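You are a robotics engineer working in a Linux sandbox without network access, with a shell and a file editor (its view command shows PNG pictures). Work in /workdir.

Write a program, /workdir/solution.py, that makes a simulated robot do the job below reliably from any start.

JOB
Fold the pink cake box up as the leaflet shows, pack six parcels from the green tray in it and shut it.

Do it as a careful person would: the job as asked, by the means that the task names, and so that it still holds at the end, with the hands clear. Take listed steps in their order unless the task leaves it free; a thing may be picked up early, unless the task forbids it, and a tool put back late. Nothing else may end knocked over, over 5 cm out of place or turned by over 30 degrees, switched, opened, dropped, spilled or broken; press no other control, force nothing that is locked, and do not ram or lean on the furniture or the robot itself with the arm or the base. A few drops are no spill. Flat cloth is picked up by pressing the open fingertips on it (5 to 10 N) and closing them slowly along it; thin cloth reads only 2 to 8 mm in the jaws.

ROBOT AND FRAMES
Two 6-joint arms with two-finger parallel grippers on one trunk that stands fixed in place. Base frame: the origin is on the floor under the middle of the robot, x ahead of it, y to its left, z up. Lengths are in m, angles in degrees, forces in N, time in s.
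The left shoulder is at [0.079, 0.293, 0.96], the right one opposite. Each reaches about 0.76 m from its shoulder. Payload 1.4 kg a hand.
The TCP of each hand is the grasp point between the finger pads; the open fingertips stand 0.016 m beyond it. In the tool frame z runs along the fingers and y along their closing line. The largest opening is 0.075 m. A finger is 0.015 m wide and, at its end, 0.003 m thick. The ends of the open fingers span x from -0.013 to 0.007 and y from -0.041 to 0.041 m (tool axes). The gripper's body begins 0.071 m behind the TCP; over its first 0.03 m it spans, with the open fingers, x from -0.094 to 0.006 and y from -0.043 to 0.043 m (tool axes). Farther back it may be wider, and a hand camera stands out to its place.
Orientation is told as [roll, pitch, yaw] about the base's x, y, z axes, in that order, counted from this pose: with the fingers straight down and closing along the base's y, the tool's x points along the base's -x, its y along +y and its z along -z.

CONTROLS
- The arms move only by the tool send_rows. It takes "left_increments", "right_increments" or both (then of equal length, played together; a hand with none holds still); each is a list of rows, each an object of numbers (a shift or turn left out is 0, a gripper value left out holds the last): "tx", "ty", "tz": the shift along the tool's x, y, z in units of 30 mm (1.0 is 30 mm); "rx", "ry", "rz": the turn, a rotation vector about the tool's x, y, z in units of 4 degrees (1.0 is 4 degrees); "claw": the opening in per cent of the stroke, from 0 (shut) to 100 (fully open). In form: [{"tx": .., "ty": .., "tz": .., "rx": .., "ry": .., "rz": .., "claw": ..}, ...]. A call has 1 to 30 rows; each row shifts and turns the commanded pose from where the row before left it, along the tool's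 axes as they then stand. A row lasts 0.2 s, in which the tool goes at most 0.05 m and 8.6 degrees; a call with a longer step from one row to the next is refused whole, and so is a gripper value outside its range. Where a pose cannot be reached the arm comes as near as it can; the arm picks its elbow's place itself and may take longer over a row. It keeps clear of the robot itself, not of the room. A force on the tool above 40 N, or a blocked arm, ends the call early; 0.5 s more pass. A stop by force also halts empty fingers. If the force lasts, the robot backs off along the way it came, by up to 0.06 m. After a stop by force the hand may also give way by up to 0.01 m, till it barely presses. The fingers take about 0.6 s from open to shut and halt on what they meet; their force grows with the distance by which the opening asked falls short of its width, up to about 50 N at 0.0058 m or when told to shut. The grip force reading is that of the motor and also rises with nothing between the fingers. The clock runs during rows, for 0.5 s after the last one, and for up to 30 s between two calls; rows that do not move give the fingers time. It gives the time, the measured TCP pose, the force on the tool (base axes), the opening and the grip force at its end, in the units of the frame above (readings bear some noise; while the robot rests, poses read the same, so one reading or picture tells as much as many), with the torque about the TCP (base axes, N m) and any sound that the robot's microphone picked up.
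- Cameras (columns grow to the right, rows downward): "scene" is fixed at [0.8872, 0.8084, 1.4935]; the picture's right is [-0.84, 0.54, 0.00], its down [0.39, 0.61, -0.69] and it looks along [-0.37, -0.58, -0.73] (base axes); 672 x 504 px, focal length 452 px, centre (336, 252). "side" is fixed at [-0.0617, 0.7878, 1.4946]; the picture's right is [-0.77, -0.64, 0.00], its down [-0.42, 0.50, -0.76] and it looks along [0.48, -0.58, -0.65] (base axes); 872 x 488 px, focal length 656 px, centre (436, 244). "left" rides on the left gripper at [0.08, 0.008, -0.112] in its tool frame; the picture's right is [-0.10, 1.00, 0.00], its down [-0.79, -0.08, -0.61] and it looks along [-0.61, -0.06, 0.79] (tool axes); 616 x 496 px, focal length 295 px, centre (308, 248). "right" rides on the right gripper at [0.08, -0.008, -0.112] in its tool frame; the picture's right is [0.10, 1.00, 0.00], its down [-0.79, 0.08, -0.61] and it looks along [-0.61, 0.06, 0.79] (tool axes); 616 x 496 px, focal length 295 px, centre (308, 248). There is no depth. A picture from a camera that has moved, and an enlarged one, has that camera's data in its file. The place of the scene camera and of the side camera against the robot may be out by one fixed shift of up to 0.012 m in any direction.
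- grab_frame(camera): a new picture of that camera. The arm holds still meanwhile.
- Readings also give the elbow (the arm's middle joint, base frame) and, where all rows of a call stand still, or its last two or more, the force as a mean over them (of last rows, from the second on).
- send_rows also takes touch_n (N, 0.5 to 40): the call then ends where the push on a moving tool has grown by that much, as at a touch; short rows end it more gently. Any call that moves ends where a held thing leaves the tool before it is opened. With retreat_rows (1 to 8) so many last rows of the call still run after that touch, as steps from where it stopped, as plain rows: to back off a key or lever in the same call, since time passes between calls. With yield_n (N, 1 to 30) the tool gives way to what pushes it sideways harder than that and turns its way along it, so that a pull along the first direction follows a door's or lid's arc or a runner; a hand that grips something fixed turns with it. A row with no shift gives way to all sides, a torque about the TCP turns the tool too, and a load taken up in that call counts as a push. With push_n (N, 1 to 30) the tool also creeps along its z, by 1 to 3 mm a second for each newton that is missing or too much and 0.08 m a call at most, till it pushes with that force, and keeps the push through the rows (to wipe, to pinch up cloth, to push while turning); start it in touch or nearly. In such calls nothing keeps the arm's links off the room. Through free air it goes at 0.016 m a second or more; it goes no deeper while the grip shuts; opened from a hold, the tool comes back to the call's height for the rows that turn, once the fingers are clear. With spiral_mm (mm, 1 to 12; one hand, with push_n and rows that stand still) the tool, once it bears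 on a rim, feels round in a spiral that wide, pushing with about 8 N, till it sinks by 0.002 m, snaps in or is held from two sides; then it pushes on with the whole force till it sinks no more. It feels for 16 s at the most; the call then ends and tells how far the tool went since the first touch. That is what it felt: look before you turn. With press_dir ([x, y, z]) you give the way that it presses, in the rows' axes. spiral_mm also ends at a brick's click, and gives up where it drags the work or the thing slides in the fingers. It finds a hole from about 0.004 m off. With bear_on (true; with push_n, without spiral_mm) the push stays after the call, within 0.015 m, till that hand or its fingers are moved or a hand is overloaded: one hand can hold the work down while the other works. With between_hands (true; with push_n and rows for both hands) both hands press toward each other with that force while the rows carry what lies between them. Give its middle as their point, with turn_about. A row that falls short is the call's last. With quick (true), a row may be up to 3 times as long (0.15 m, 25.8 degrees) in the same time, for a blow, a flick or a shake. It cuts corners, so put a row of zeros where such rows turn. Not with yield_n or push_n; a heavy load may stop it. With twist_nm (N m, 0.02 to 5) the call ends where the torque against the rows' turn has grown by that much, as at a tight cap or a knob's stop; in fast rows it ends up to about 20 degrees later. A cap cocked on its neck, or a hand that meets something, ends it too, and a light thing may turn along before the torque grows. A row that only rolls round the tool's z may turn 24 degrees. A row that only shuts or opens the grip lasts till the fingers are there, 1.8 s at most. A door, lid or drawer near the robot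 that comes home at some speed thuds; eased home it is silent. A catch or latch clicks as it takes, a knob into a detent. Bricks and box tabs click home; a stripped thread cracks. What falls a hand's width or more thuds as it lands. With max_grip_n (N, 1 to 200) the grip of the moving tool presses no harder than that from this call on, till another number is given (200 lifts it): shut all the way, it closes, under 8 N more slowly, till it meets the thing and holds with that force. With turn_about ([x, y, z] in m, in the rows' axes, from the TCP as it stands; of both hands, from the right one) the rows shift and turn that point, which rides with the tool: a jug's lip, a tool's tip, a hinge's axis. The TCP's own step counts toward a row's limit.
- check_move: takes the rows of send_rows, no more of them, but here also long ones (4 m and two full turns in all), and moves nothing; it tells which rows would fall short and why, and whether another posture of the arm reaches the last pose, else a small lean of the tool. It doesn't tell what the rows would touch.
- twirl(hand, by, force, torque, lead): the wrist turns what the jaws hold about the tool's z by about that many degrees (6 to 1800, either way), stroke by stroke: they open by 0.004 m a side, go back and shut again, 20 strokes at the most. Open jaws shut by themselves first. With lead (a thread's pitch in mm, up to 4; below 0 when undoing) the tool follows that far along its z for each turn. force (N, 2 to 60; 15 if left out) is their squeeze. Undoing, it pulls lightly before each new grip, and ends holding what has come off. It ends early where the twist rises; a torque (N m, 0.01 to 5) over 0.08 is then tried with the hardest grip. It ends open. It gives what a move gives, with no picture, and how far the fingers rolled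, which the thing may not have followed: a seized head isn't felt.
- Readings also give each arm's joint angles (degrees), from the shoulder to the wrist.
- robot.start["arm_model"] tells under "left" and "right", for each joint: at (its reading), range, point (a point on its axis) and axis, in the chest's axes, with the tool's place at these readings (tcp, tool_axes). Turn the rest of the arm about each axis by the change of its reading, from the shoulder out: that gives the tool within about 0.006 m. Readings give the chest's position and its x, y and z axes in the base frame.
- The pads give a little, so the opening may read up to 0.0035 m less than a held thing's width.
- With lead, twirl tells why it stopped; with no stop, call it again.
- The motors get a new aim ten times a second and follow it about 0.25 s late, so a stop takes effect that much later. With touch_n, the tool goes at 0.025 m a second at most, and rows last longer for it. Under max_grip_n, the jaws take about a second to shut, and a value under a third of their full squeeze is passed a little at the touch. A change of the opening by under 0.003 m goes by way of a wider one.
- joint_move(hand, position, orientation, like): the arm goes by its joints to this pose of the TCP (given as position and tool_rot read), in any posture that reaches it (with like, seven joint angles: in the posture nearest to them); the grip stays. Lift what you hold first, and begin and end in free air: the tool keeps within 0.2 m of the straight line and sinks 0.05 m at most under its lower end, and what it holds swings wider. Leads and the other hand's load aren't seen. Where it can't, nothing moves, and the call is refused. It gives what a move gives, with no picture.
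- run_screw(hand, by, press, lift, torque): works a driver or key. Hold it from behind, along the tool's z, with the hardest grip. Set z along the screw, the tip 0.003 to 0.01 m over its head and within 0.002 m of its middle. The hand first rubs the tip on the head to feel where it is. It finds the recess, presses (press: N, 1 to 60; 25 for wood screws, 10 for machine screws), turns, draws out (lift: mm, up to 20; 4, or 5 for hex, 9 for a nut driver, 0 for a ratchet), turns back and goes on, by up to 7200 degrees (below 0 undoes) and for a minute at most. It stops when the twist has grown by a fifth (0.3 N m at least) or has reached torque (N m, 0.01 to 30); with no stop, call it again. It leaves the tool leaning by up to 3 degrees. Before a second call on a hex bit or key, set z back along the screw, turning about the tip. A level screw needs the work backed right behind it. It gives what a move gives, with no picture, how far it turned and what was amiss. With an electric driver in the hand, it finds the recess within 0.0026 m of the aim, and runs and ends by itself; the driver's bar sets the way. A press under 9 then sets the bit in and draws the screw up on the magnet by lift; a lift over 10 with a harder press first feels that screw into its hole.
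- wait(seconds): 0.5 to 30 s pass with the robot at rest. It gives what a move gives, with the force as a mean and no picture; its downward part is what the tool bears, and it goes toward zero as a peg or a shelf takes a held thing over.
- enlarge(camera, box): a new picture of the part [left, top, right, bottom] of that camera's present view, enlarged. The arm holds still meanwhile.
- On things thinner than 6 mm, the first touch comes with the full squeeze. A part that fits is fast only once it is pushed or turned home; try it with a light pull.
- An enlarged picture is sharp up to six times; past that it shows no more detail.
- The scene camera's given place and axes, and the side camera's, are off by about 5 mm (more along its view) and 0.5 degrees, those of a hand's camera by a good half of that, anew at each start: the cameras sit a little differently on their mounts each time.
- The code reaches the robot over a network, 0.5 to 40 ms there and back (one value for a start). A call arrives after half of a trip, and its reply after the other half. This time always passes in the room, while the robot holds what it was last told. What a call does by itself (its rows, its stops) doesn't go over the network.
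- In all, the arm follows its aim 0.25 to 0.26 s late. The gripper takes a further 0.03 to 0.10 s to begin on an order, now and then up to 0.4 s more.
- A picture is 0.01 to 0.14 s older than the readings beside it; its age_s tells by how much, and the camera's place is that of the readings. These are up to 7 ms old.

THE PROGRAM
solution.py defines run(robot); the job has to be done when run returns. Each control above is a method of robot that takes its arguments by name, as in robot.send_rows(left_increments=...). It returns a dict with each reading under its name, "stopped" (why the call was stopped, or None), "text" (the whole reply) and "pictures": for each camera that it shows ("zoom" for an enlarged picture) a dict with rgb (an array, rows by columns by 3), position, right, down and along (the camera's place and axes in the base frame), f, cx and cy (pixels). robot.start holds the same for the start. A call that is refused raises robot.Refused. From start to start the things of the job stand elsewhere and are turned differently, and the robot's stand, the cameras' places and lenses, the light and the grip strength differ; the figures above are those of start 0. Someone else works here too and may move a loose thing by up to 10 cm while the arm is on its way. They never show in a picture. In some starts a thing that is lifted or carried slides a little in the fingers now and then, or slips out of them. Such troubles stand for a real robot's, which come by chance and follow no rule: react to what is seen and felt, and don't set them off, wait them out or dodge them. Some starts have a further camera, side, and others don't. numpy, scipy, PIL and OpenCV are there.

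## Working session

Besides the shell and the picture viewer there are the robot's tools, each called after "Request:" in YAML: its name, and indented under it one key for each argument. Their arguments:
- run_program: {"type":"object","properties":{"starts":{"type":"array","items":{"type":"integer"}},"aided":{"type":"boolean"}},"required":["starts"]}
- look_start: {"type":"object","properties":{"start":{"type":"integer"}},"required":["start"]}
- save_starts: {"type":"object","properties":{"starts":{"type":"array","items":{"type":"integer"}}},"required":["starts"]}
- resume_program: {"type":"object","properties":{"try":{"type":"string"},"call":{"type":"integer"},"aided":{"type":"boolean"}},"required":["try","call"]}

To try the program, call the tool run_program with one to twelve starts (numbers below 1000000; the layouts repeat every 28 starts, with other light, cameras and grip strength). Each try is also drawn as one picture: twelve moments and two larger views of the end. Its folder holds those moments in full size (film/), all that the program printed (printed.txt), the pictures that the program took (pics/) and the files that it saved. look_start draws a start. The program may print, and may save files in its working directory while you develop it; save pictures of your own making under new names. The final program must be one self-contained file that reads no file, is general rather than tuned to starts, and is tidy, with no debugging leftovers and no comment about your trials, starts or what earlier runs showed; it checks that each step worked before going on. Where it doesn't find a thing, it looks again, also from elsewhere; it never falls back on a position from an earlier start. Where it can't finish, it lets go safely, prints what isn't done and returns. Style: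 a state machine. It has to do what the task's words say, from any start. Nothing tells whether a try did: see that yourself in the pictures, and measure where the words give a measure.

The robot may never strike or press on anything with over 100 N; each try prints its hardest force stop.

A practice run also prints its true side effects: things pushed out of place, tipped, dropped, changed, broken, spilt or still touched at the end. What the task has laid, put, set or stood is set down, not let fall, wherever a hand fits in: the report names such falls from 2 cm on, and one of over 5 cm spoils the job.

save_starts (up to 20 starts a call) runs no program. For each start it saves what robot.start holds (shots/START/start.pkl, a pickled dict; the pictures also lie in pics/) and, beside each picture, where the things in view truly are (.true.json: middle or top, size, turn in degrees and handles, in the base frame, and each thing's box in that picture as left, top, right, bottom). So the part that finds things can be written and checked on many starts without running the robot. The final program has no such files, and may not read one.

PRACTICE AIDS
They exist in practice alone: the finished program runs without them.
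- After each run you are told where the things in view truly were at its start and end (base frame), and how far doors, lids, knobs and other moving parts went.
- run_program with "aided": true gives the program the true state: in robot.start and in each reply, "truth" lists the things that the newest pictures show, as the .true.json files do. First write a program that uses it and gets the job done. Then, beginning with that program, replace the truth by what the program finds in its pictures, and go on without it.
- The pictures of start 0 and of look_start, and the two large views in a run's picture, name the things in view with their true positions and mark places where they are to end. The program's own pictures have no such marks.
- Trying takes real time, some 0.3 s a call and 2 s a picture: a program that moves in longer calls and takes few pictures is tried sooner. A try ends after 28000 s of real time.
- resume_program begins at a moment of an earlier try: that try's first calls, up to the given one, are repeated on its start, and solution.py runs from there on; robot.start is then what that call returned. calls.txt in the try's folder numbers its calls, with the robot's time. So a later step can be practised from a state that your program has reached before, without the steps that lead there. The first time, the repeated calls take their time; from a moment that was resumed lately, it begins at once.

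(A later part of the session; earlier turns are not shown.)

View /tmp/b.png

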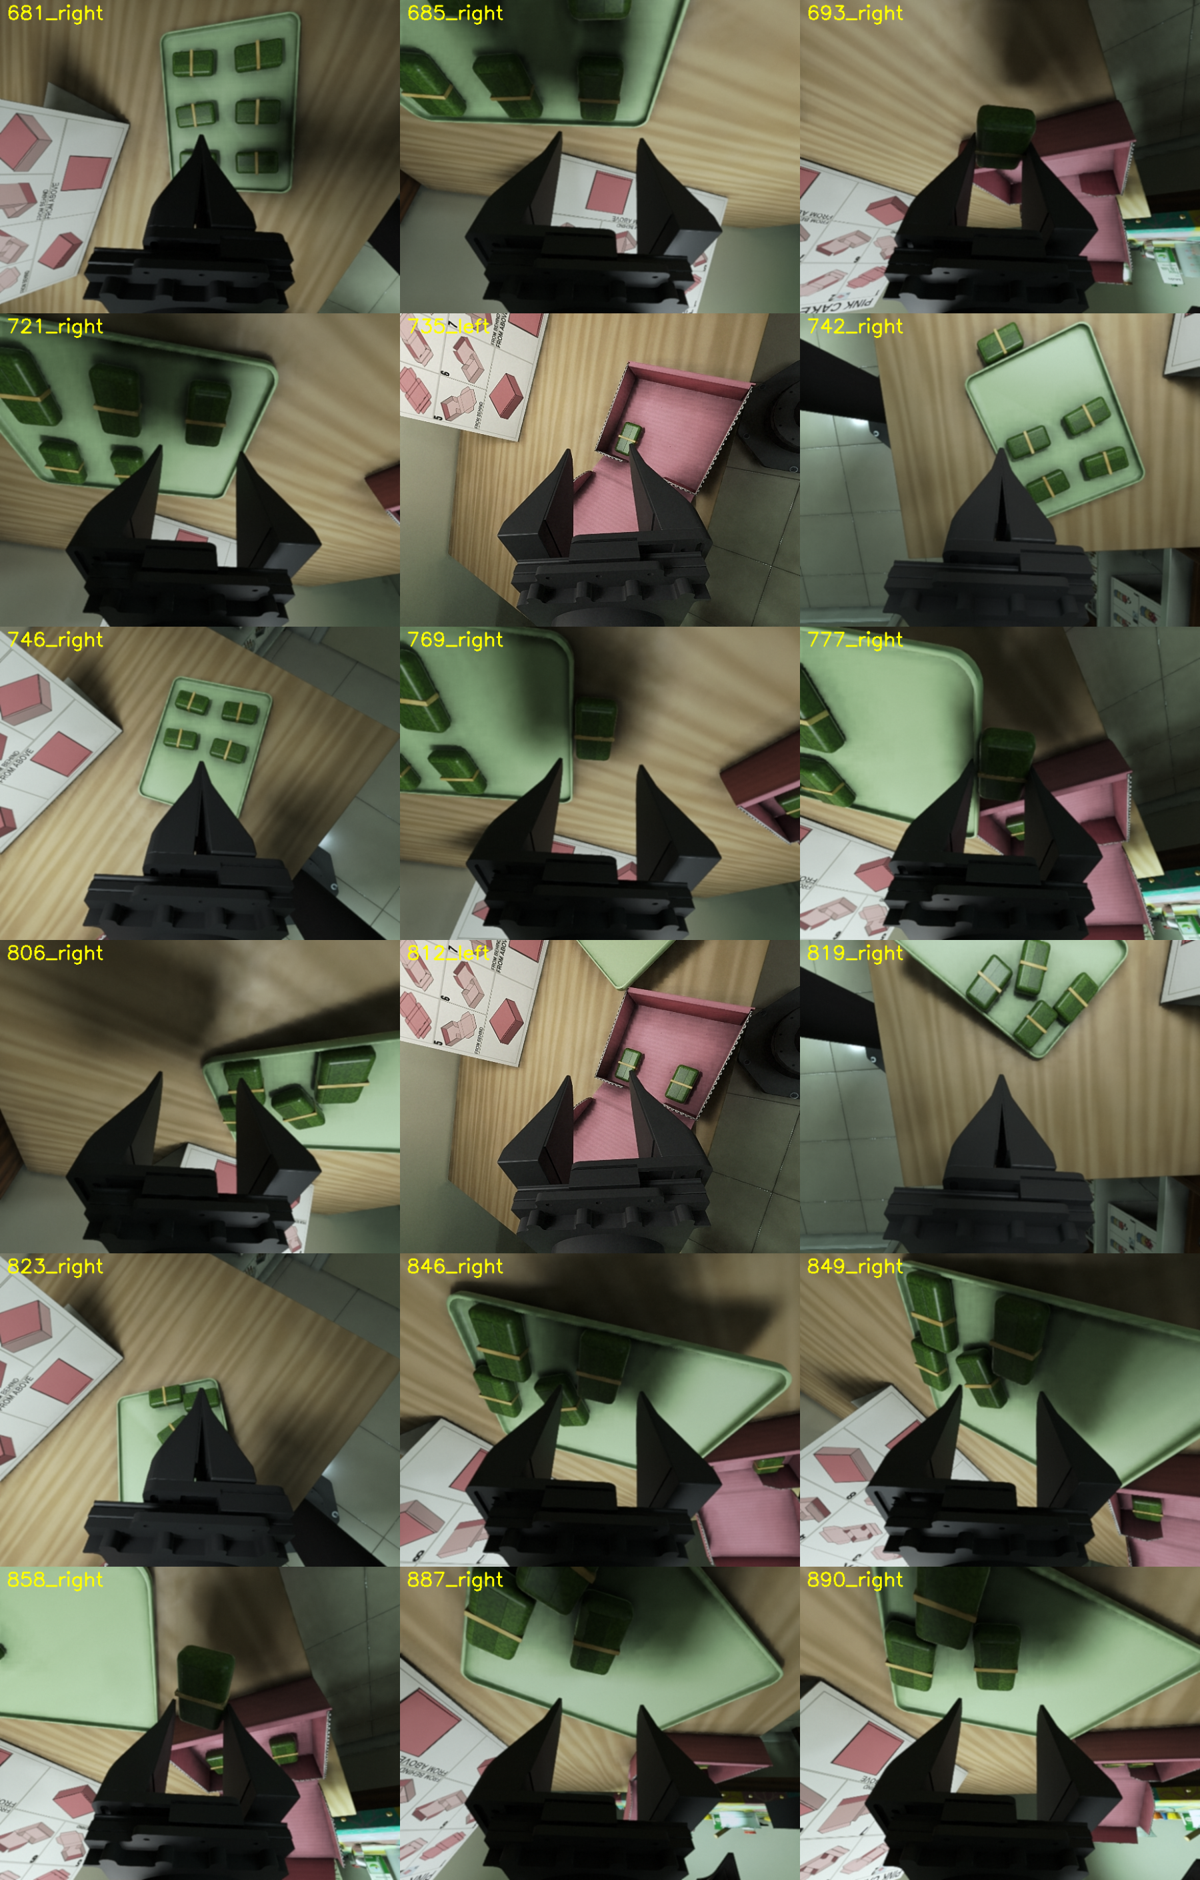

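View /tmp/a.png

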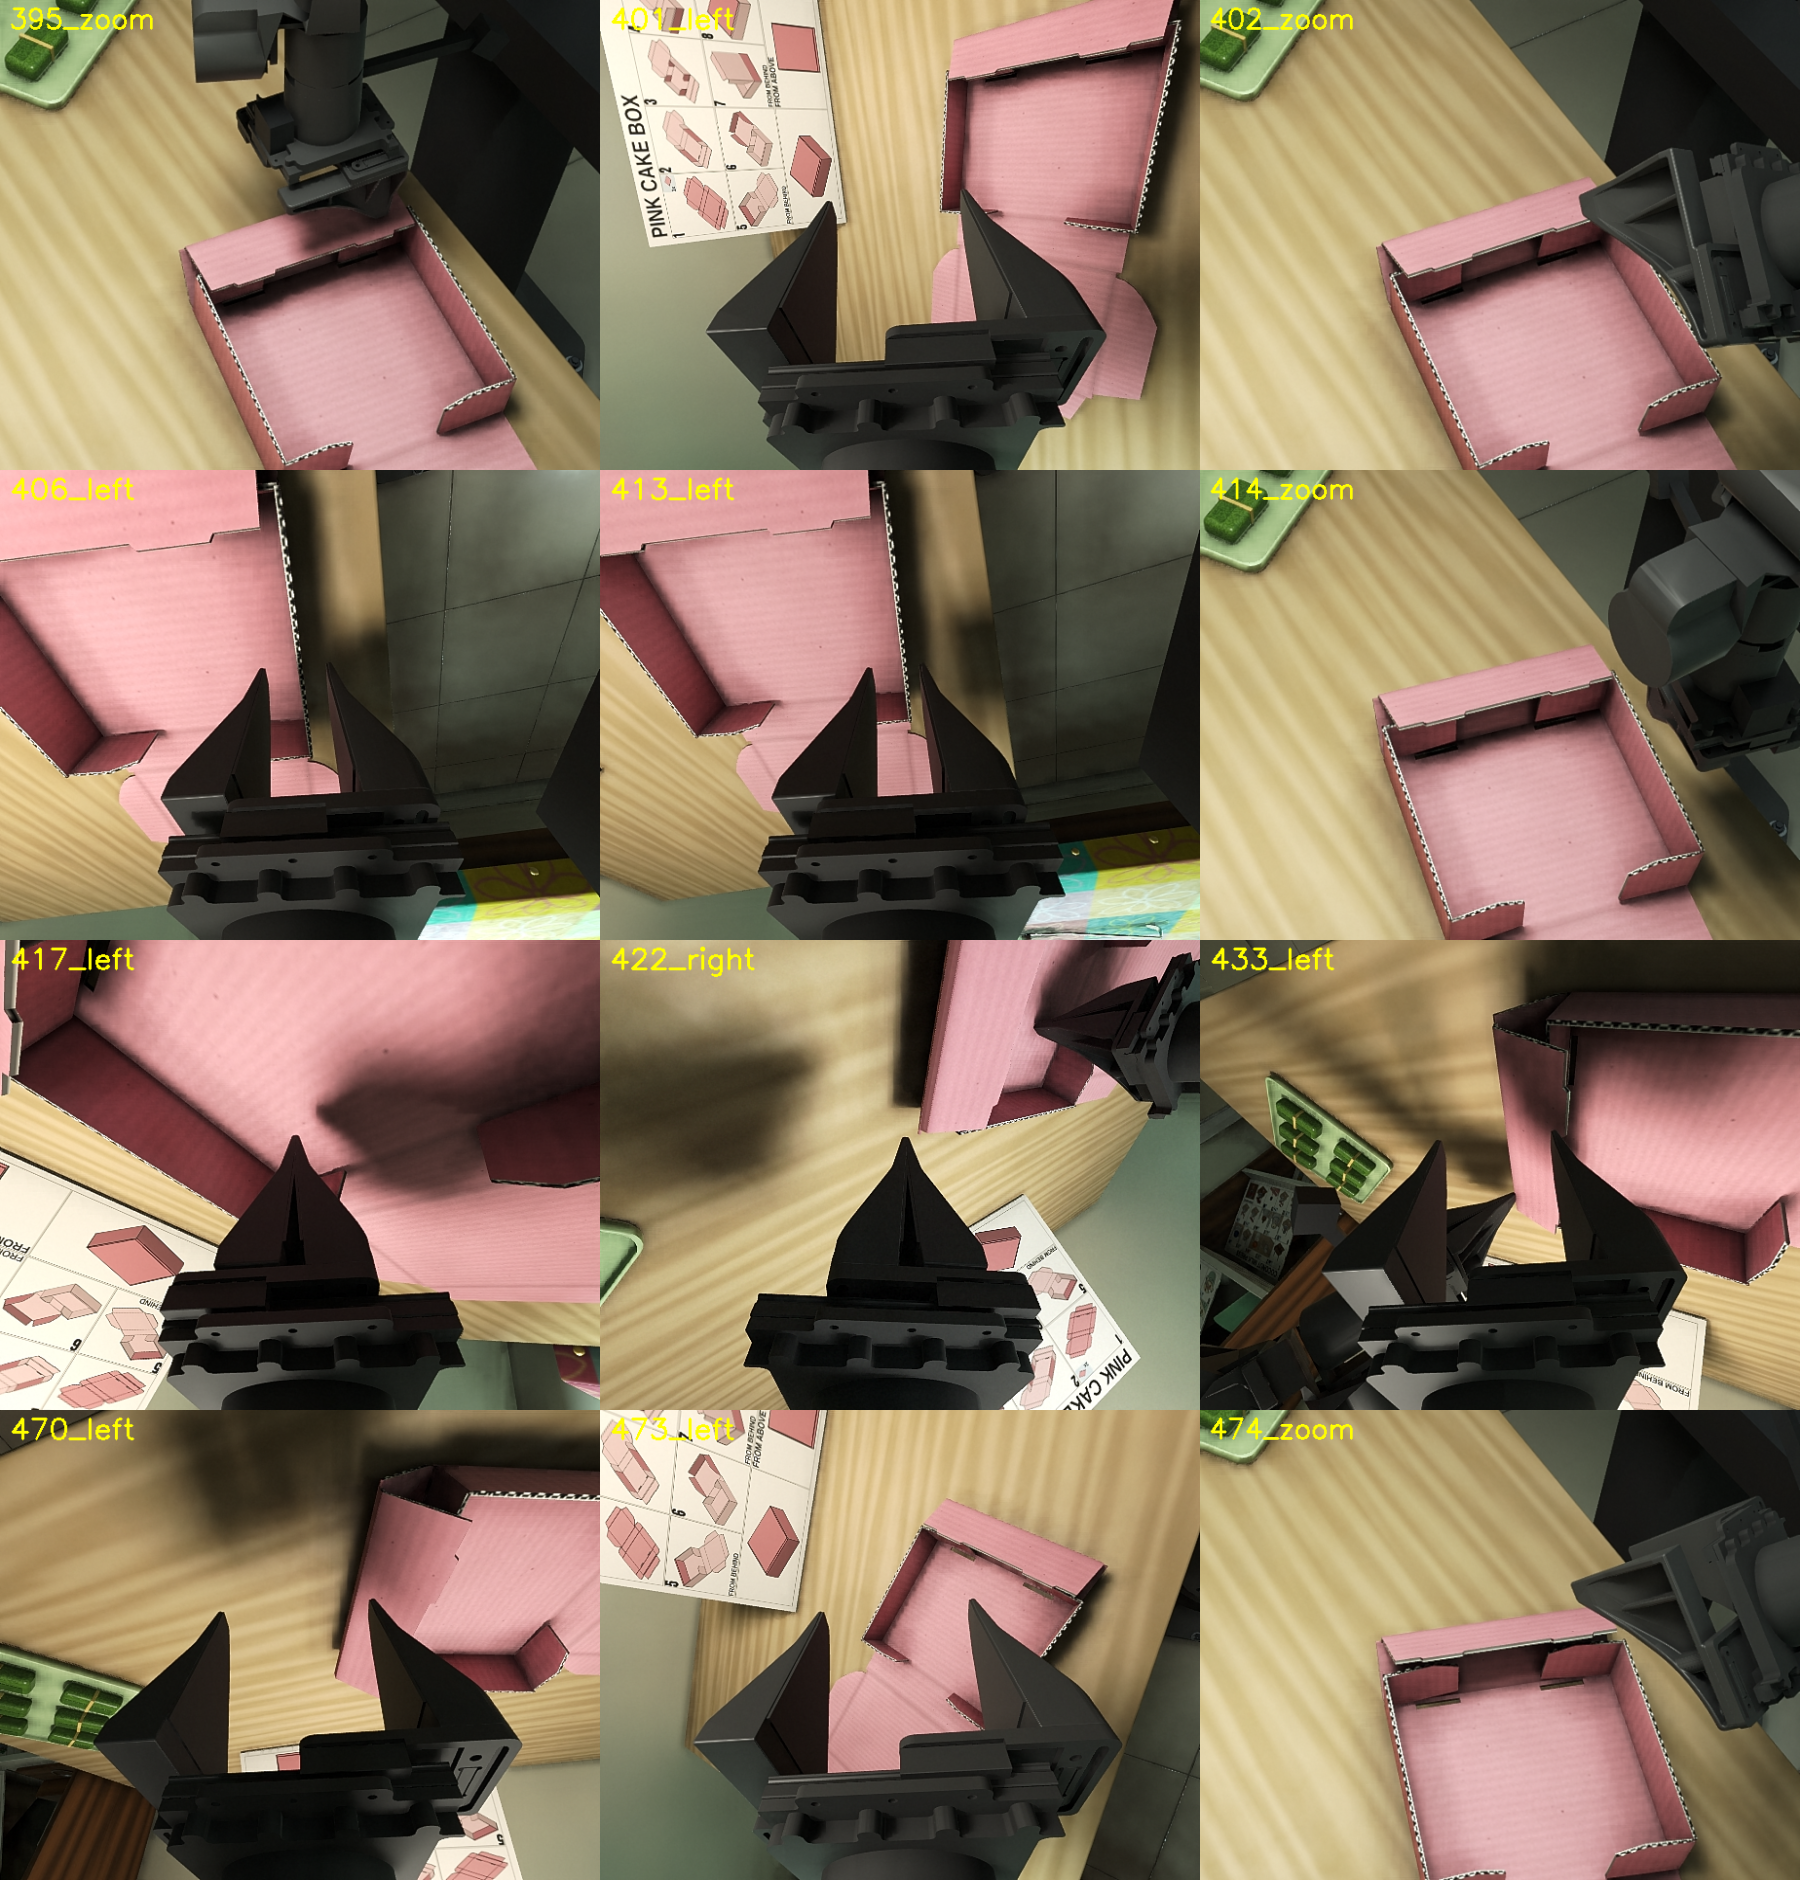

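```bash
cd /workdir; grep -l "lock the inner" runs/*/printed.txt | head -20; grep -n -E "^(TRAY|PARCEL|PARCEL_LEVEL|FRONT_SHAPES|LATCHED|FLAPS|CARD) " src/*.py; grep -n -A22 "^def rolling_steps" src/7_folds.py; grep -n -A32 "^class Section" src/*.py; grep -n -A22 "^def handiest" src/6_motion.py; grep -n -A30 "def room_for" src/*.py; cat dev/ed.py
```

```text
runs/079_start173/printed.txt
runs/083_start220/printed.txt
src/2_box.py:3:CARD = 0.003
src/5_finding.py:4:TRAY = mm(200, 260, 12)
src/5_finding.py:6:PARCEL_LEVEL = TABLE + 0.0035 + PARCEL[2] / 2
src/7_folds.py:8:FLAPS = {'near': (0.04905, -0.068, 0.068), 'far': (0.04905, -0.068, 0.068),
src/7_folds.py:278:LATCHED = 90, 84, 96
src/7_folds.py:280:FRONT_SHAPES = ([(front, 8, 10) for front in range(0, 55, 6)] + [(70, 65, 70), (80, 70, 85), LATCHED]
300:def rolling_steps(tilt):
301-    """The inner finger pushes the front up and rolls the inner wall over, while the outer one backs the wall.
302-
303-    It bears close to the rim, so that the rim folds ahead of the inner crease.
304-    """
305-    top, radius = np.array([0, 0.0491]), 0.027
306-    steps = [(np.array([out, up]), tilt, 0., np.zeros(2), 0.) for out, up in ((0.1, 0.085), (0.1, 0.055))]
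307-    for angle in range(36, 90, 9):
308-        steps.append(((top[1] + radius) * ray(angle) + 0.0045 * ray(angle - 90), tilt, 0., 2.5 * ray(angle + 90), 0.))
309-    for angle in np.r_[90:187:8, 186, 186]:
310-        tip = top + radius * ray(angle) + np.interp(angle, [90, 180], [0.0045, CARD / 2]) * ray(angle - 90)
311-        backing = np.interp(angle, [90, 114, 162, 186], [0.006, 0.02, 0.02, 0.008])
312-        force = np.array([np.interp(angle, [130, 186], [-4, -2]), 7 * ray(angle)[0]])
313-        steps.append((tip, tilt, (backing - tip[0]) / ray(tilt)[0], force, 0.))
314-    return steps
315-
316-
317-def propping_steps(tilt):
318-    """A front that has been rolled before needs only to be pushed upright."""
319-    steps = [(mm(75, up), tilt, 0., np.zeros(2), 0.) for up in (85, 50, 24)]
320-    return steps + [(0.04 * ray(angle) + 0.003 * ray(angle - 90), tilt, 0., 2 * ray(angle + 90), 0.) for angle in range(20, 91, 7)]
321-
322-
src/7_folds.py:18:class Section:
src/7_folds.py-19-    """The plane across a crease, in which a hand with its jaws across that crease works.
src/7_folds.py-20-
src/7_folds.py-21-    Points are (outward, up) from the hinge; with a tilt above 0 the fingers point outward. The hand may also be
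src/7_folds.py-22-    pitched along the hinge, and flipped. Its inner finger is the one on the parent panel's side.
src/7_folds.py-23-    """
src/7_folds.py-24-
src/7_folds.py-25-    def __init__(self, world, hinge, hand, offset, pitch, flip):
src/7_folds.py-26-        self.world, self.hinge, self.hand, self.offset, self.pitch, self.flip = world, hinge, hand, offset, pitch, flip
src/7_folds.py-27-        self.locate()
src/7_folds.py-28-
src/7_folds.py-29-    def locate(self):
src/7_folds.py-30-        parent, point, out, _ = PANELS[self.hinge]
src/7_folds.py-31-        fold, shift = self.world.frames()[parent]
src/7_folds.py-32-        self.out = unit((fold @ out) * [1, 1, 0])
src/7_folds.py-33-        self.along = cross(self.out, UP)
src/7_folds.py-34-        self.origin = fold @ point + shift + self.offset * self.along
src/7_folds.py-35-        self.origin[2] = TABLE + CARD / 2
src/7_folds.py-36-        self.upright = about(self.out, self.pitch) @ np.column_stack([-self.flip * self.along, self.flip * self.out, -UP])
src/7_folds.py-37-        self.corner = 0. if self.pitch == 0 else 0.005 if self.upright[2, 0] < 0 else -0.006
src/7_folds.py-38-
src/7_folds.py-39-    def inner_tip(self, opening):
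src/7_folds.py-40-        return np.array([self.corner, -self.flip * opening / 2, FINGERTIP])
src/7_folds.py-41-
src/7_folds.py-42-    def pose(self, point, tilt, opening):
src/7_folds.py-43-        """The pose that puts the inner fingertip at this point."""
src/7_folds.py-44-        tool = about(self.along, tilt) @ self.upright
src/7_folds.py-45-        return self.origin + point[0] * self.out + point[1] * UP - tool @ self.inner_tip(opening), tool
src/7_folds.py-46-
src/7_folds.py-47-    def press(self, force, opening, outer_share=0., inward=0.1):
src/7_folds.py-48-        return -force * (UP + inward * self.out), self.inner_tip((opening + CARD) * (1 - 2 * outer_share))
src/7_folds.py-49-
src/7_folds.py-50-
300:def handiest(world, hand, motions, opening, room=0.012, **scene):
301-    """Of these motions (cost, TCPs, tool axes and whatever else), the one that suits the arm best, or None."""
302-    arm, motions = world.arms[hand], list(motions)
303-    costs, tcps, tools = (np.array(column) for column in list(zip(*motions))[:3])
304-    joints, slack = arm.reach(tcps, tools)
305-    slack = np.where(np.abs(np.diff(joints, axis=1, prepend=joints[:, :1])).max((1, 2)) < 1.5, slack.min(1), -1)
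306-    worths = np.minimum(slack, 22) - costs - 1.5 * np.abs(joints[:, 0] - arm.joints).max(1)
307-    order = np.array([k for k in np.argsort(-worths) if slack[k] > 4], int)
308-    best, chosen = -np.inf, None
309-    for batch in np.array_split(order, len(order) // 40 + 1):
310-        if not len(batch) or worths[batch[0]] <= best:
311-            break
312-        spares = world.room_for(hand, np.vstack(tcps[batch]), np.vstack(tools[batch]), opening, rough=True, **scene)
313-        for k, spare in zip(batch, spares.reshape(len(batch), -1).min(1)):
314-            if spare > 0 and worths[k] - 1500 * max(room - spare, 0) > best:
315-                spare = world.room_for(hand, tcps[k], tools[k], opening, **scene).min()
316-                if spare > 0 and (worth := worths[k] - 1500 * max(room - spare, 0)) > best:
317-                    best, chosen = worth, motions[k]
318-    return chosen
319-
320-
321-def plan_look(world, hand, eye, targets, unlike):
322-    """The handiest pose from which a hand's camera sees the targets past its fingers, unlike the given tool axes."""
src/4_sight.py:230:    def room_for(self, hand, tcps, tools, opening, ignore=(), angles=None, other=None, berth=0.008, rough=False):
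src/4_sight.py-231-        """For each pose of a hand, the room that it has to spare; below 0 it comes too near to something.
src/4_sight.py-232-
src/4_sight.py-233-        The other arm is given a berth. It counts where it stands, unless blocks are given in its stead.
src/4_sight.py-234-        """
src/4_sight.py-235-        skin, needed = (values[::13 if rough else 1] for values in hand_skin(opening))
src/4_sight.py-236-        points = tcps[:, None] + skin @ np.swapaxes(tools, 1, 2)
src/4_sight.py-237-        spare = (self.gaps(points, ignore, angles) - needed).min(1)
src/4_sight.py-238-        other = self.arms[OTHER[hand]].blocks() if other is None else other
src/4_sight.py-239-        if other:
src/4_sight.py-240-            spine = self.arms[hand].spine(self.arms[hand].reach(tcps, tools)[0])
src/4_sight.py-241-            points, needed = np.hstack([points, spine]), np.r_[needed, [LINK] * spine.shape[1]] + berth
src/4_sight.py-242-            low, high = points.min((0, 1)), points.max((0, 1))
src/4_sight.py-243-            for place, axes, half in other:
src/4_sight.py-244-                if gap_to_block(place, low, high) < np.linalg.norm(half) + 0.08:
src/4_sight.py-245-                    spare = np.minimum(spare, (gap_to_block((points - place) @ axes, -half, half) - needed).min(1))
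src/4_sight.py-246-        return spare
src/4_sight.py-247-
src/4_sight.py-248-    def edges(self, view, frames, which=None):
src/4_sight.py-249-        """Those of the edge points that the view should show.
src/4_sight.py-250-
src/4_sight.py-251-        Against the table an edge is an outline: one that points up shows its white cut, and counts at the far face of
src/4_sight.py-252-        the card, the others at the near one. Against more card, only the band of a cut edge is to be seen.
src/4_sight.py-253-        """
src/4_sight.py-254-        index = np.arange(len(EDGE_OWNER)) if which is None else np.flatnonzero(which)
src/4_sight.py-255-        owner, kind = EDGE_OWNER[index], EDGE_KIND[index]
src/4_sight.py-256-        folds, shifts = (np.array(v)[owner] for v in zip(*frames.values()))
src/4_sight.py-257-        points = np.einsum('nij,nj->ni', folds, EDGE_PLACE[index]) + shifts
src/4_sight.py-258-        outward, face = np.einsum('nij,nj->ni', folds, EDGE_NORMAL[index]), folds[:, :, 2]
src/4_sight.py-259-        rays = (view.place - points) / np.linalg.norm(view.place - points, axis=1, keepdims=True)
src/4_sight.py-260-        facing = (rays * face).sum(1)
def sub(f,a,b,n=1):
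    f='/workdir/'+f; s=open(f).read(); assert s.count(a)>=1,(f,a); assert n==0 or s.count(a)==1,('many',f,a); open(f,'w').write(s.replace(a,b))
def cut(f,a,b,new):
    f='/workdir/'+f; s=open(f).read(); i=s.index(a); j=s.index(b,i) if b else len(s); open(f,'w').write(s[:i]+new+s[j:])
def add(f,new): open('/workdir/'+f,'a').write(new)
S,F,M,FO,L,P,J,A='src/4_sight.py','src/5_finding.py','src/6_motion.py','src/7_folds.py','src/8_lid.py','src/9_parcels.py','src/9z_job.py','src/3_arm.py'
```

```bash
cd /workdir; cat dev/dry.py; grep -n -A8 "^FRONT_SHAPES" src/*.py; grep -n -A14 "^def pin\|^def unpin" src/*.py
```

```text
"""kinematic dry run: dry.py starts..."""
import os,sys; os.environ['OMP_NUM_THREADS']=os.environ['OPENBLAS_NUM_THREADS']='1'
exec(open('/workdir/dev/lib.py').read()); cv2.setNumThreads(1)
import traceback
class Refused(Exception): pass
class Mock:
    Refused=Refused
    def __init__(s,k):
        s.start=start(k); s.w=World(s.start); s.A=s.w.arms; s.t=0; s.n=0; s.pics=0; s.open={h:.075 for h in s.A}; s.job=None; s.low=[]
    def reply(s,**x):
        r=dict(stopped=None,text='',time=s.t,**x); s.n+=1
        for h,a in s.A.items():
            p,R=a.chain(a.joints)[:2]; j=np.zeros(7); j[JOINTS]=np.degrees(a.joints)
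            grip=s.job.state in('take','put') and s.open[h]<.001
            r.update({h+'_position':p,h+'_tool_rot':Rotation.from_matrix(R@FINGERS_DOWN).as_euler('xyz',degrees=True),h+'_joint angles':j,h+'_grip_width':.035 if grip else max(s.open[h],.002*(s.job.state not in('take','put'))),h+'_ft_force':[0,0,0],h+'_finger_force':20*grip})
        return r
    def send_rows(s,**a):
        n=0
        for h,arm in s.A.items():
            for row in a.get(h+'_increments',[]):
                if 'claw' in row: s.open[h]=row['claw']*.00075
            if h+'_increments' in a: n=len(a[h+'_increments']); arm.joints=s.job.mover.aims[h].copy()
        assert 0<n<=30; s.t+=.2*n+.5
        return s.reply(**({'heard':'click'} if sys._getframe(4).f_code.co_name=='press_rim' else {}))
    def wait(s,seconds): s.t+=seconds; return s.reply()
    def joint_move(s,**a): return s.reply()
    def grab_frame(s,camera): s.pics+=1; return dict(pictures={camera:s.start['pictures'][camera]})
    def enlarge(s,camera,box): s.pics+=1; return dict(pictures={'zoom':s.start['pictures'][camera]})
def dry(k):
    global find_parcels,find_tray,print,parcel_near
    out=[]; print=lambda *a:out.append(' '.join(map(str,a))); R=Mock(k); job=R.job=Job(R); w=job.world
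    A={h:0 for h in HINGES}; tray=thing(k,'green tray'); P=[Parcel(np.array(t['centre']),t['yaw']) for t in thing(k,'parcel')]
    def study(w,v,*a,**kw):
        for hs,(ang,votes) in list(w.loose.items()):
            if votes.any(): continue
            h=hs[0]
            if 'ear' in h: A[h]=-8 if ang[-1,0]<30 else 79 if 'near back' in h and A[h]<50 or 'far front' in h and A[h]<50 else 90
            elif h=='inner': A[h]=14
            elif hs==('front',): A[h]=42
            elif h=='front': A.update(front=90,rim=84,inner=96)
            elif h=='back' and ang[0,0]>30: A.update(back=88,lid=94)
            elif h=='back': A[h]=20 if ang[0,0]<5 else 41; A['lid']=4
            else: A[h]=22 if A[h]<8 else 52 if A[h]<36 else 90
            for h in hs: w.expect(h,A[h],2)
            w.loose[hs]=ang,votes+1
        return True
    World.study=study; World.fit_fingertips=lambda *a:2; World.__doc__=''
    find_parcels=lambda v,m,r:[(p.place,p.yaw,1.2) for p in ([job.spot(i) for i in job.packed]+P)[:6]]
    parcel_near=lambda v,place,d:min(P+[job.goal_for(Hold('right',0,0,False))],key=lambda p:np.linalg.norm(p.place-place))._replace(place=place) if 0 else PN[0]
    PN=[None]; tp=globals().setdefault('_tp',take_parcel)
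    def take(m,p,h): PN[0]=p; out.append(h.hand[0]+'%d'%h.pitch+'s'*(h.shift>0)+'L'*h.lengthwise); return tp(m,p,h)
    globals()['take_parcel']=take
    job.see_tray=job.mark_tray; t0=time.time()
    try:
        while job.state!='done' and sum(job.setbacks.values())<4:
            s0=job.state; job.step()
            if s0 in('survey','near_side','far_side'): out.append(str((w.box_lie*[1e3,1e3,1]).round().astype(int)))
    except Exception: out.append(traceback.format_exc()[-700:])
    return '%d: %s | %s t=%.0f calls %d pics %d cpu %.0f'%(k,' '.join(out),job.state,R.t,R.n,R.pics,time.time()-t0)
if __name__=='__main__':
    from multiprocessing import Pool
    with Pool(2) as p:
        for r in p.imap(dry,[int(a) for a in sys.argv[1:]]): sys.stdout.write(r+'\n'); sys.stdout.flush()
src/7_folds.py:280:FRONT_SHAPES = ([(front, 8, 10) for front in range(0, 55, 6)] + [(70, 65, 70), (80, 70, 85), LATCHED]
src/7_folds.py-281-                + [(front, *roll) for front in range(14, 63, 8) for roll in ((22, 8), (40, 12), (55, 18), (45, 40), (52, 60))])
src/7_folds.py-282-
src/7_folds.py-283-
src/7_folds.py-284-def lifting_steps():
src/7_folds.py-285-    """The outer finger goes under the raised edge of the inner wall and carries the whole front up.
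src/7_folds.py-286-
src/7_folds.py-287-    Each step is the inner fingertip's place, the tilt, the opening, the force, and the share of the outer finger.
src/7_folds.py-288-    """
src/7_folds.py:195:def pin(mover, hand, pose, force):
src/7_folds.py-196-    mover.travel(hand, raised(pose, 0.02), 0.)
src/7_folds.py-197-    pose, = mover.confirm(hand, pose)
src/7_folds.py-198-    mover.pins[hand] = pose, force
src/7_folds.py-199-    mover.follow(hand, [raised(pose, height) for height in (0.013, 0.007, 0.002)] + [pose] * 3, None,
src/7_folds.py-200-                 [(-part * force * UP, lowest_tip(pose[1])) for part in (0, 0, 0, 0.2, 0.6, 1)])
src/7_folds.py-201-    return pose
src/7_folds.py-202-
src/7_folds.py-203-
src/7_folds.py:204:def unpin(mover, hand, rise=0.04):
src/7_folds.py-205-    pose, force = mover.pins.pop(hand)
src/7_folds.py-206-    mover.follow(hand, [pose] * 2 + [raised(pose, height) for height in (0.005, *np.arange(0.02, rise + 0.001, 0.02))], None,
src/7_folds.py-207-                 [(-part * force * UP, lowest_tip(pose[1])) for part in (0.5, 0)])
src/7_folds.py-208-
src/7_folds.py-209-
src/7_folds.py-210-def check_pinch(mover, panel):
src/7_folds.py-211-    if not 0.0008 < mover.arms['left'].opening < 0.0042:
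src/7_folds.py-212-        raise Trouble(f'the jaws have missed the {panel}')
src/7_folds.py-213-
src/7_folds.py-214-
src/7_folds.py-215-def ear_grip(world, ear, angle, flip, pitch, lead=0):
src/7_folds.py-216-    """The pose in which the jaws hold the upper edge of an ear of an upright wall, or stand askew by a lead."""
src/7_folds.py-217-    wall, hinge, out, outline = PANELS[ear]
src/7_folds.py-218-    fold, shift = world.frames({wall: 91, ear: angle})[ear]
--
src/8_lid.py:42:def pin_floor(mover, swept):
src/8_lid.py-43-    """The right hand holds the floor down, clear of the rising lid and of these blocks."""
src/8_lid.py-44-    spots = [mm(x, y, 0) for y in (0, -25) for x in (0, -40, 40)]
src/8_lid.py-45-    anchor = plan_pin(mover.world, 'right', spots, swept + [lid_block(mover.world, 92, 14)])
src/8_lid.py-46-    if anchor is None:
src/8_lid.py-47-        raise Trouble('the right hand cannot hold the floor down')
src/8_lid.py-48-    pin(mover, 'right', anchor, 14)
src/8_lid.py-49-
src/8_lid.py-50-
src/8_lid.py-51-def lift_lid(mover):
src/8_lid.py-52-    """Pinch the tuck, give it its last fold, and bend the back wall up by it till a finger fits under the lid."""
src/8_lid.py-53-    world, arm, start = mover.world, mover.arms['left'], mover.world.angles['back']
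src/8_lid.py-54-    grip, end = plan_tuck_lift(world)
src/8_lid.py-55-    mover.travel('left', backed(tuck_grip(world, start, start, *grip), 0.04), 0.04)
src/8_lid.py-56-    pin_floor(mover, [block for angle in (start, end / 2, end)
```

```bash
cd /workdir; cat runs/079_start173/printed.txt; ls runs/079_start173/pics/*.png | xargs -n1 basename | tr '\n' ' ' | cut -c 700-1500; echo; grep -n joint_move runs/079_start173/calls.txt; grep -l "did not follow" runs/*/printed.txt; for d in runs/079* runs/081* runs/083*; do echo -n "$(basename $d): "; grep joint_move $d/calls.txt | awk '{printf "%s(%d) ",$1,$2}'; echo; done; grep -n -A14 "def gaps" src/4_sight.py; grep -n -A24 "^def find_tray" src/5_finding.py; grep -n "^PARCEL" src/*.py; grep -n -A22 "^def hand_skin" src/*.py; cat /tmp/l2.py
```

```text
Trying to lock the inner wall: the box has moved
g 277_right.png 280_left.png 291_left.png 294_left.png 303_left.png 304_zoom.png 307_left.png 311_right.png 322_right.png 323_zoom.png 326_left.png 330_right.png 341_left.png 347_left.png 348_zoom.png 351_left.png 359_left.png 360_zoom.png 363_left.png 367_right.png 377_left.png 400_left.png 401_zoom.png 406_left.png 415_left.png 416_zoom.png 419_left.png 430_left.png 431_zoom.png 434_left.png 445_left.png 446_zoom.png 449_left.png 461_left.png 462_zoom.png 465_left.png 480_left.png 481_zoom.png 484_left.png 493_left.png 494_zoom.png 498_left.png 509_left.png 510_zoom.png 513_left.png 525_left.png 526_zoom.png 529_left.png 538_left.png 539_zoom.png 542_left.png 554_left.png 555_zoom.png 558_left.png 569_left.png 570_zoom.png 575_right.png 578_left.png 590_left.png 591_zoom.png 601_left.png 

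64:64 110.6 s joint_move
86:86 142.3 s joint_move
344:344 589.9 s joint_move
357:357 606.1 s joint_move
428:428 727.9 s joint_move
520:520 864.3 s joint_move
runs/083_start220/printed.txt
079_start168: 341(594) 361(620) 
079_start170: 136(221) 168(263) 
079_start172: 344(573) 359(592) 651(1069) 653(1075) 766(1277) 768(1281) 
079_start173: 64(110) 86(142) 344(589) 357(606) 428(727) 520(864) 
079_start175: 314(555) 408(720) 441(766) 522(917) 532(940) 654(1152) 656(1157) 
079_start176: 287(496) 303(516) 322(539) 333(564) 485(800) 
079_start178: 392(627) 394(629) 413(651) 512(813) 576(905) 
079_start181: 49(87) 83(136) 301(512) 320(536) 728(1240) 730(1244) 
079_start186: 64(113) 85(144) 143(229) 160(256) 177(276) 326(544) 339(560) 379(624) 517(833) 
079_start191: 122(205) 166(261) 338(565) 344(575) 
079_start193: 57(99) 92(149) 328(569) 348(593) 
079_start194: 78(134) 85(145) 326(570) 340(587) 644(1093) 653(1110) 
081_start197: 163(273) 194(314) 345(588) 619(1046) 621(1049) 
081_start199: 128(203) 159(243) 334(553) 452(729) 
081_start202: 92(164) 99(175) 
081_start205: 121(200) 156(246) 307(516) 319(529) 325(538) 425(703) 490(799) 736(1223) 745(1241) 
081_start207: 64(112) 81(140) 87(151) 143(240) 149(250) 308(530) 314(539) 
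081_start208: 121(202) 153(245) 303(515) 320(540) 326(549) 
081_start210: 64(112) 85(143) 346(573) 364(599) 
081_start211: 63(113) 98(163) 188(307) 221(352) 410(680) 429(703) 
081_start212: 55(103) 90(149) 159(253) 176(278) 198(311) 
081_start213: 138(220) 144(229) 293(504) 295(506) 309(525) 315(535) 400(680) 449(755) 
081_start215: 141(243) 147(253) 319(555) 325(565) 350(607) 488(816) 
081_start216: 377(642) 493(809) 
083_start196: 317(566) 330(583) 411(716) 481(825) 516(872) 
083_start203: 113(199) 145(242) 299(535) 313(553) 436(752) 472(800) 540(948) 546(961) 604(1062) 613(1079) 
083_start204: 125(210) 131(220) 397(690) 446(760) 
083_start206: 183(318) 189(327) 345(620) 356(633) 362(642) 
083_start209: 62(109) 83(140) 673(1110) 675(1114) 908(1519) 910(1523) 
083_start217: 76(135) 106(175) 334(581) 348(598) 431(735) 495(824) 
083_start218: 289(503) 301(517) 307(526) 755(1297) 764(1315) 
083_start219: 123(203) 129(213) 282(506) 298(526) 
083_start220: 290(506) 292(507) 324(556) 345(575) 353(585) 373(610) 465(732) 492(765) 538(829) 560(848) 568(860) 588(885) 612(918) 638(952) 681(1007) 704(1028) 712(1040) 745(1086) 
083_start222: 64(107) 85(142) 141(230) 162(257) 864(1539) 874(1558) 
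083_start223: 329(565) 349(589) 
083_start236: 140(234) 172(278) 325(561) 336(572) 342(581) 
218:    def gaps(self, points, ignore=(), angles=None):
219-        """How far the points are from the table and the things on it."""
220-        gaps = points[..., 2] - TABLE - CARD
221-        for name, (fold, shift) in self.frames(angles).items():
222-            outline = PANELS[name][3]
223-            if name not in ignore and (outline @ fold[2, :2]).max() + shift[2] > TABLE + 0.006:
224-                low, high = np.r_[outline.min(0), -CARD / 2], np.r_[outline.max(0), CARD / 2]
225-                gaps = np.minimum(gaps, gap_to_block((points - shift) @ fold, low, high))
226-        for place, axes, half in self.blocks.values():
227-            gaps = np.minimum(gaps, gap_to_block((points - place) @ axes, -half, half))
228-        return gaps
229-
230-    def room_for(self, hand, tcps, tools, opening, ignore=(), angles=None, other=None, berth=0.008, rough=False):
231-        """For each pose of a hand, the room that it has to spare; below 0 it comes too near to something.
232-
57:def find_tray(views):
58-    def green_tint(red, green, blue):
59-        return np.minimum(green - red - 0.01, green - blue - 0.03) / 0.08
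60-
61-    return find_shape(views, green_tint, [rectangle(TRAY)], TABLE + TRAY[2], range(0, 180, 3))
62-
63-
64-def find_table_edge(views, box, pitch=0.005):
65-    """The x of the last long straight change of colour between the robot and the box."""
66-    grid = level_grid((0.1, box[1] - 0.45), (box[0] - 0.06, box[1] + 0.5), pitch, TABLE)
67-    steps = np.zeros(len(grid) - 4)
68-    for view in views:
69-        red, _, blue, shown = seen_from_above(view, grid)
70-        change = (red - blue)[4:] - (red - blue)[:-4] + 0.3 * np.abs(red[4:] - red[:-4])
71-        both = shown[4:] & shown[:-4]
72-        steps = np.maximum(steps, [np.median(row[seen]) if seen.sum() > 45 else 0 for row, seen in zip(change, both)])
73-    clear = np.flatnonzero(steps > 0.1)
74-    return grid[clear[-1] + 1, 0, 0] if len(clear) else None
75-
76-
77-def without_glare(colours):
78-    """Fill the holes that are smaller than a parcel."""
79-    _, labels, sizes, _ = cv2.connectedComponentsWithStats((colours < 0.6).astype(np.uint8), connectivity=4)
80-    return np.where((labels > 0) & (sizes[labels, cv2.CC_STAT_AREA] < 1200), 1, colours).astype(np.float32)
81-
src/5_finding.py:5:PARCEL, PARCEL_FACE, PARCEL_BAND = mm(64, 36, 19), mm(61, 33), mm(2, 32)
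src/5_finding.py:6:PARCEL_LEVEL = TABLE + 0.0035 + PARCEL[2] / 2
src/3_arm.py:51:def hand_skin(opening):
src/3_arm.py-52-    """Points all over the hand, and the gap that each should keep from other things."""
src/3_arm.py-53-    finger = FINGER_SKIN + [0, opening / 2, 0]
src/3_arm.py-54-    points = np.vstack([finger, finger * [1, -1, 1], BODY_SKIN])
src/3_arm.py-55-    return points, np.clip(0.12 * (FINGERTIP - points[:, 2]) - 0.001, -0.003, 0.01)
src/3_arm.py-56-
src/3_arm.py-57-
src/3_arm.py-58-def camera_pose(picture):
src/3_arm.py-59-    return np.array(picture['position']), nearest_rotation(np.column_stack([picture[k] for k in ('right', 'down', 'along')]))
src/3_arm.py-60-
src/3_arm.py-61-
src/3_arm.py-62-class Arm:
src/3_arm.py-63-    """Kinematics of one arm, as its motors read it and as it truly stands."""
src/3_arm.py-64-
src/3_arm.py-65-    def __init__(self, name, start, errors):
src/3_arm.py-66-        model, chest = start['arm_model'][name], np.round(start['chest position'], 3)
src/3_arm.py-67-        self.name, self.errors = name, errors
src/3_arm.py-68-        self.home = np.radians(model['at'])[JOINTS]
src/3_arm.py-69-        self.limits = np.radians(model['range'])[JOINTS]
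src/3_arm.py-70-        self.points = np.array(model['point'])[JOINTS] + chest
src/3_arm.py-71-        self.axes = np.array([unit(a) for a in np.array(model['axis'])[JOINTS]])
src/3_arm.py-72-        self.tcp = np.array(model['tcp']) + chest
src/3_arm.py-73-        self.tool = nearest_rotation(np.array(model['tool_axes']).T)
exec(open('/workdir/dev/lib.py').read())
import os
def pic(f):
    p=json.load(open(f[:-4]+'.json')); p['rgb']=cv2.imread(f)[...,::-1].copy()
    for k in('position','right','down','along'): p[k]=np.array(p[k])
    return p
def put_arm(arm,p,opening):
    place,axes=camera_pose(p); tool=axes@arm.camera[1].T; tcp=place-tool@arm.camera[0]
    j=arm.reach(tcp,tool)[0]
    for _ in range(50):
        P,A,pts,ax,_=arm.chain(j); miss=np.r_[tcp-P,.2*turn_vector(tool@A.T)]
        S=np.vstack([cross(ax,P-pts).T,.2*ax.T]); j=j+np.linalg.solve(S.T@S+1e-7*np.eye(6),S.T@miss)
    arm.joints,arm.reading,arm.opening=j,(tcp,tool),opening
def park(w,h):
    a=w.arms[h]; a.joints=a.solve(*PARKED[h]); a.reading=a.chain(a.joints)[:2]
def calibrated(k,run):
    st=start(k); w=World(st); fs=sorted(glob.glob(run+'/pics/*.png'),key=lambda f:int(f.split('/')[-1].split('_')[0])); fs=[f for f in fs if '/000_' not in f]
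    views={c:View(w,c,p) for c,p in st['pictures'].items()}; own=[views[c] for c in('scene','left','right')]
    place,yaw,_=find_blank(own); w.box_lie=*place[:2],yaw; w.box_may_move(.015,4); w.study(views['scene'],0,WIDE_REACHES)
    for h,ff in (('left',fs[:4]),('right',fs[4:8])):
        park(w,OTHER[h]); good=0
        for f in ff:
            put_arm(w.arms[h],pic(f),STROKE); v=View(w,h,pic(f))
            if good<2: w.fit_fingertips(v)
            good+=w.study(v,0,WIDE_REACHES,max(7-4*good,0))
    park(w,'right'); return w,fs
if __name__=='__main__':
    run='/workdir/runs/079_start178'; w,fs=calibrated(178,run); print(w.box_lie)
    w.box_lie=w.box_lie-[.439,.249,8]+[.399,.233,-10]
    for h in HINGES: w.expect(h,{'near wing':94,'far wing':94,'rim':LATCHED[1],'inner':LATCHED[2]}.get(h,90),2)
    w.box_may_move(.002,.5)
    w.loosen_together(('back','lid','tuck'),LID_SHAPES); ims=[]
    for n,f in (('left','956_left'),('scene','957_zoom')):
        p=pic(run+'/pics/'+f+'.png')
        if n=='left': put_arm(w.arms[n],p,0.)
        v=View(w,n,p); print(w.study(v,.12,needed=.6) if n=='left' else w.study(v,0),w.box_lie,{k:round(a) for k,a in w.angles.items()})
        o,vo=w.loose[('back','lid','tuck')]; print(dict(zip(o[-11:,1],vo[-11:].round()))); ims.append(overlay(w,v))
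    save('/tmp/a.png',grid(ims,2,(616,496)))
```

Request:
save_starts:
  starts: [220,209]

```text
shots/220: start.pkl, pics/000_scene.true.json, pics/000_right.true.json, pics/000_left.true.json, pics/000_side.true.json
shots/209: start.pkl, pics/000_scene.true.json, pics/000_right.true.json, pics/000_left.true.json, pics/000_side.true.json
```

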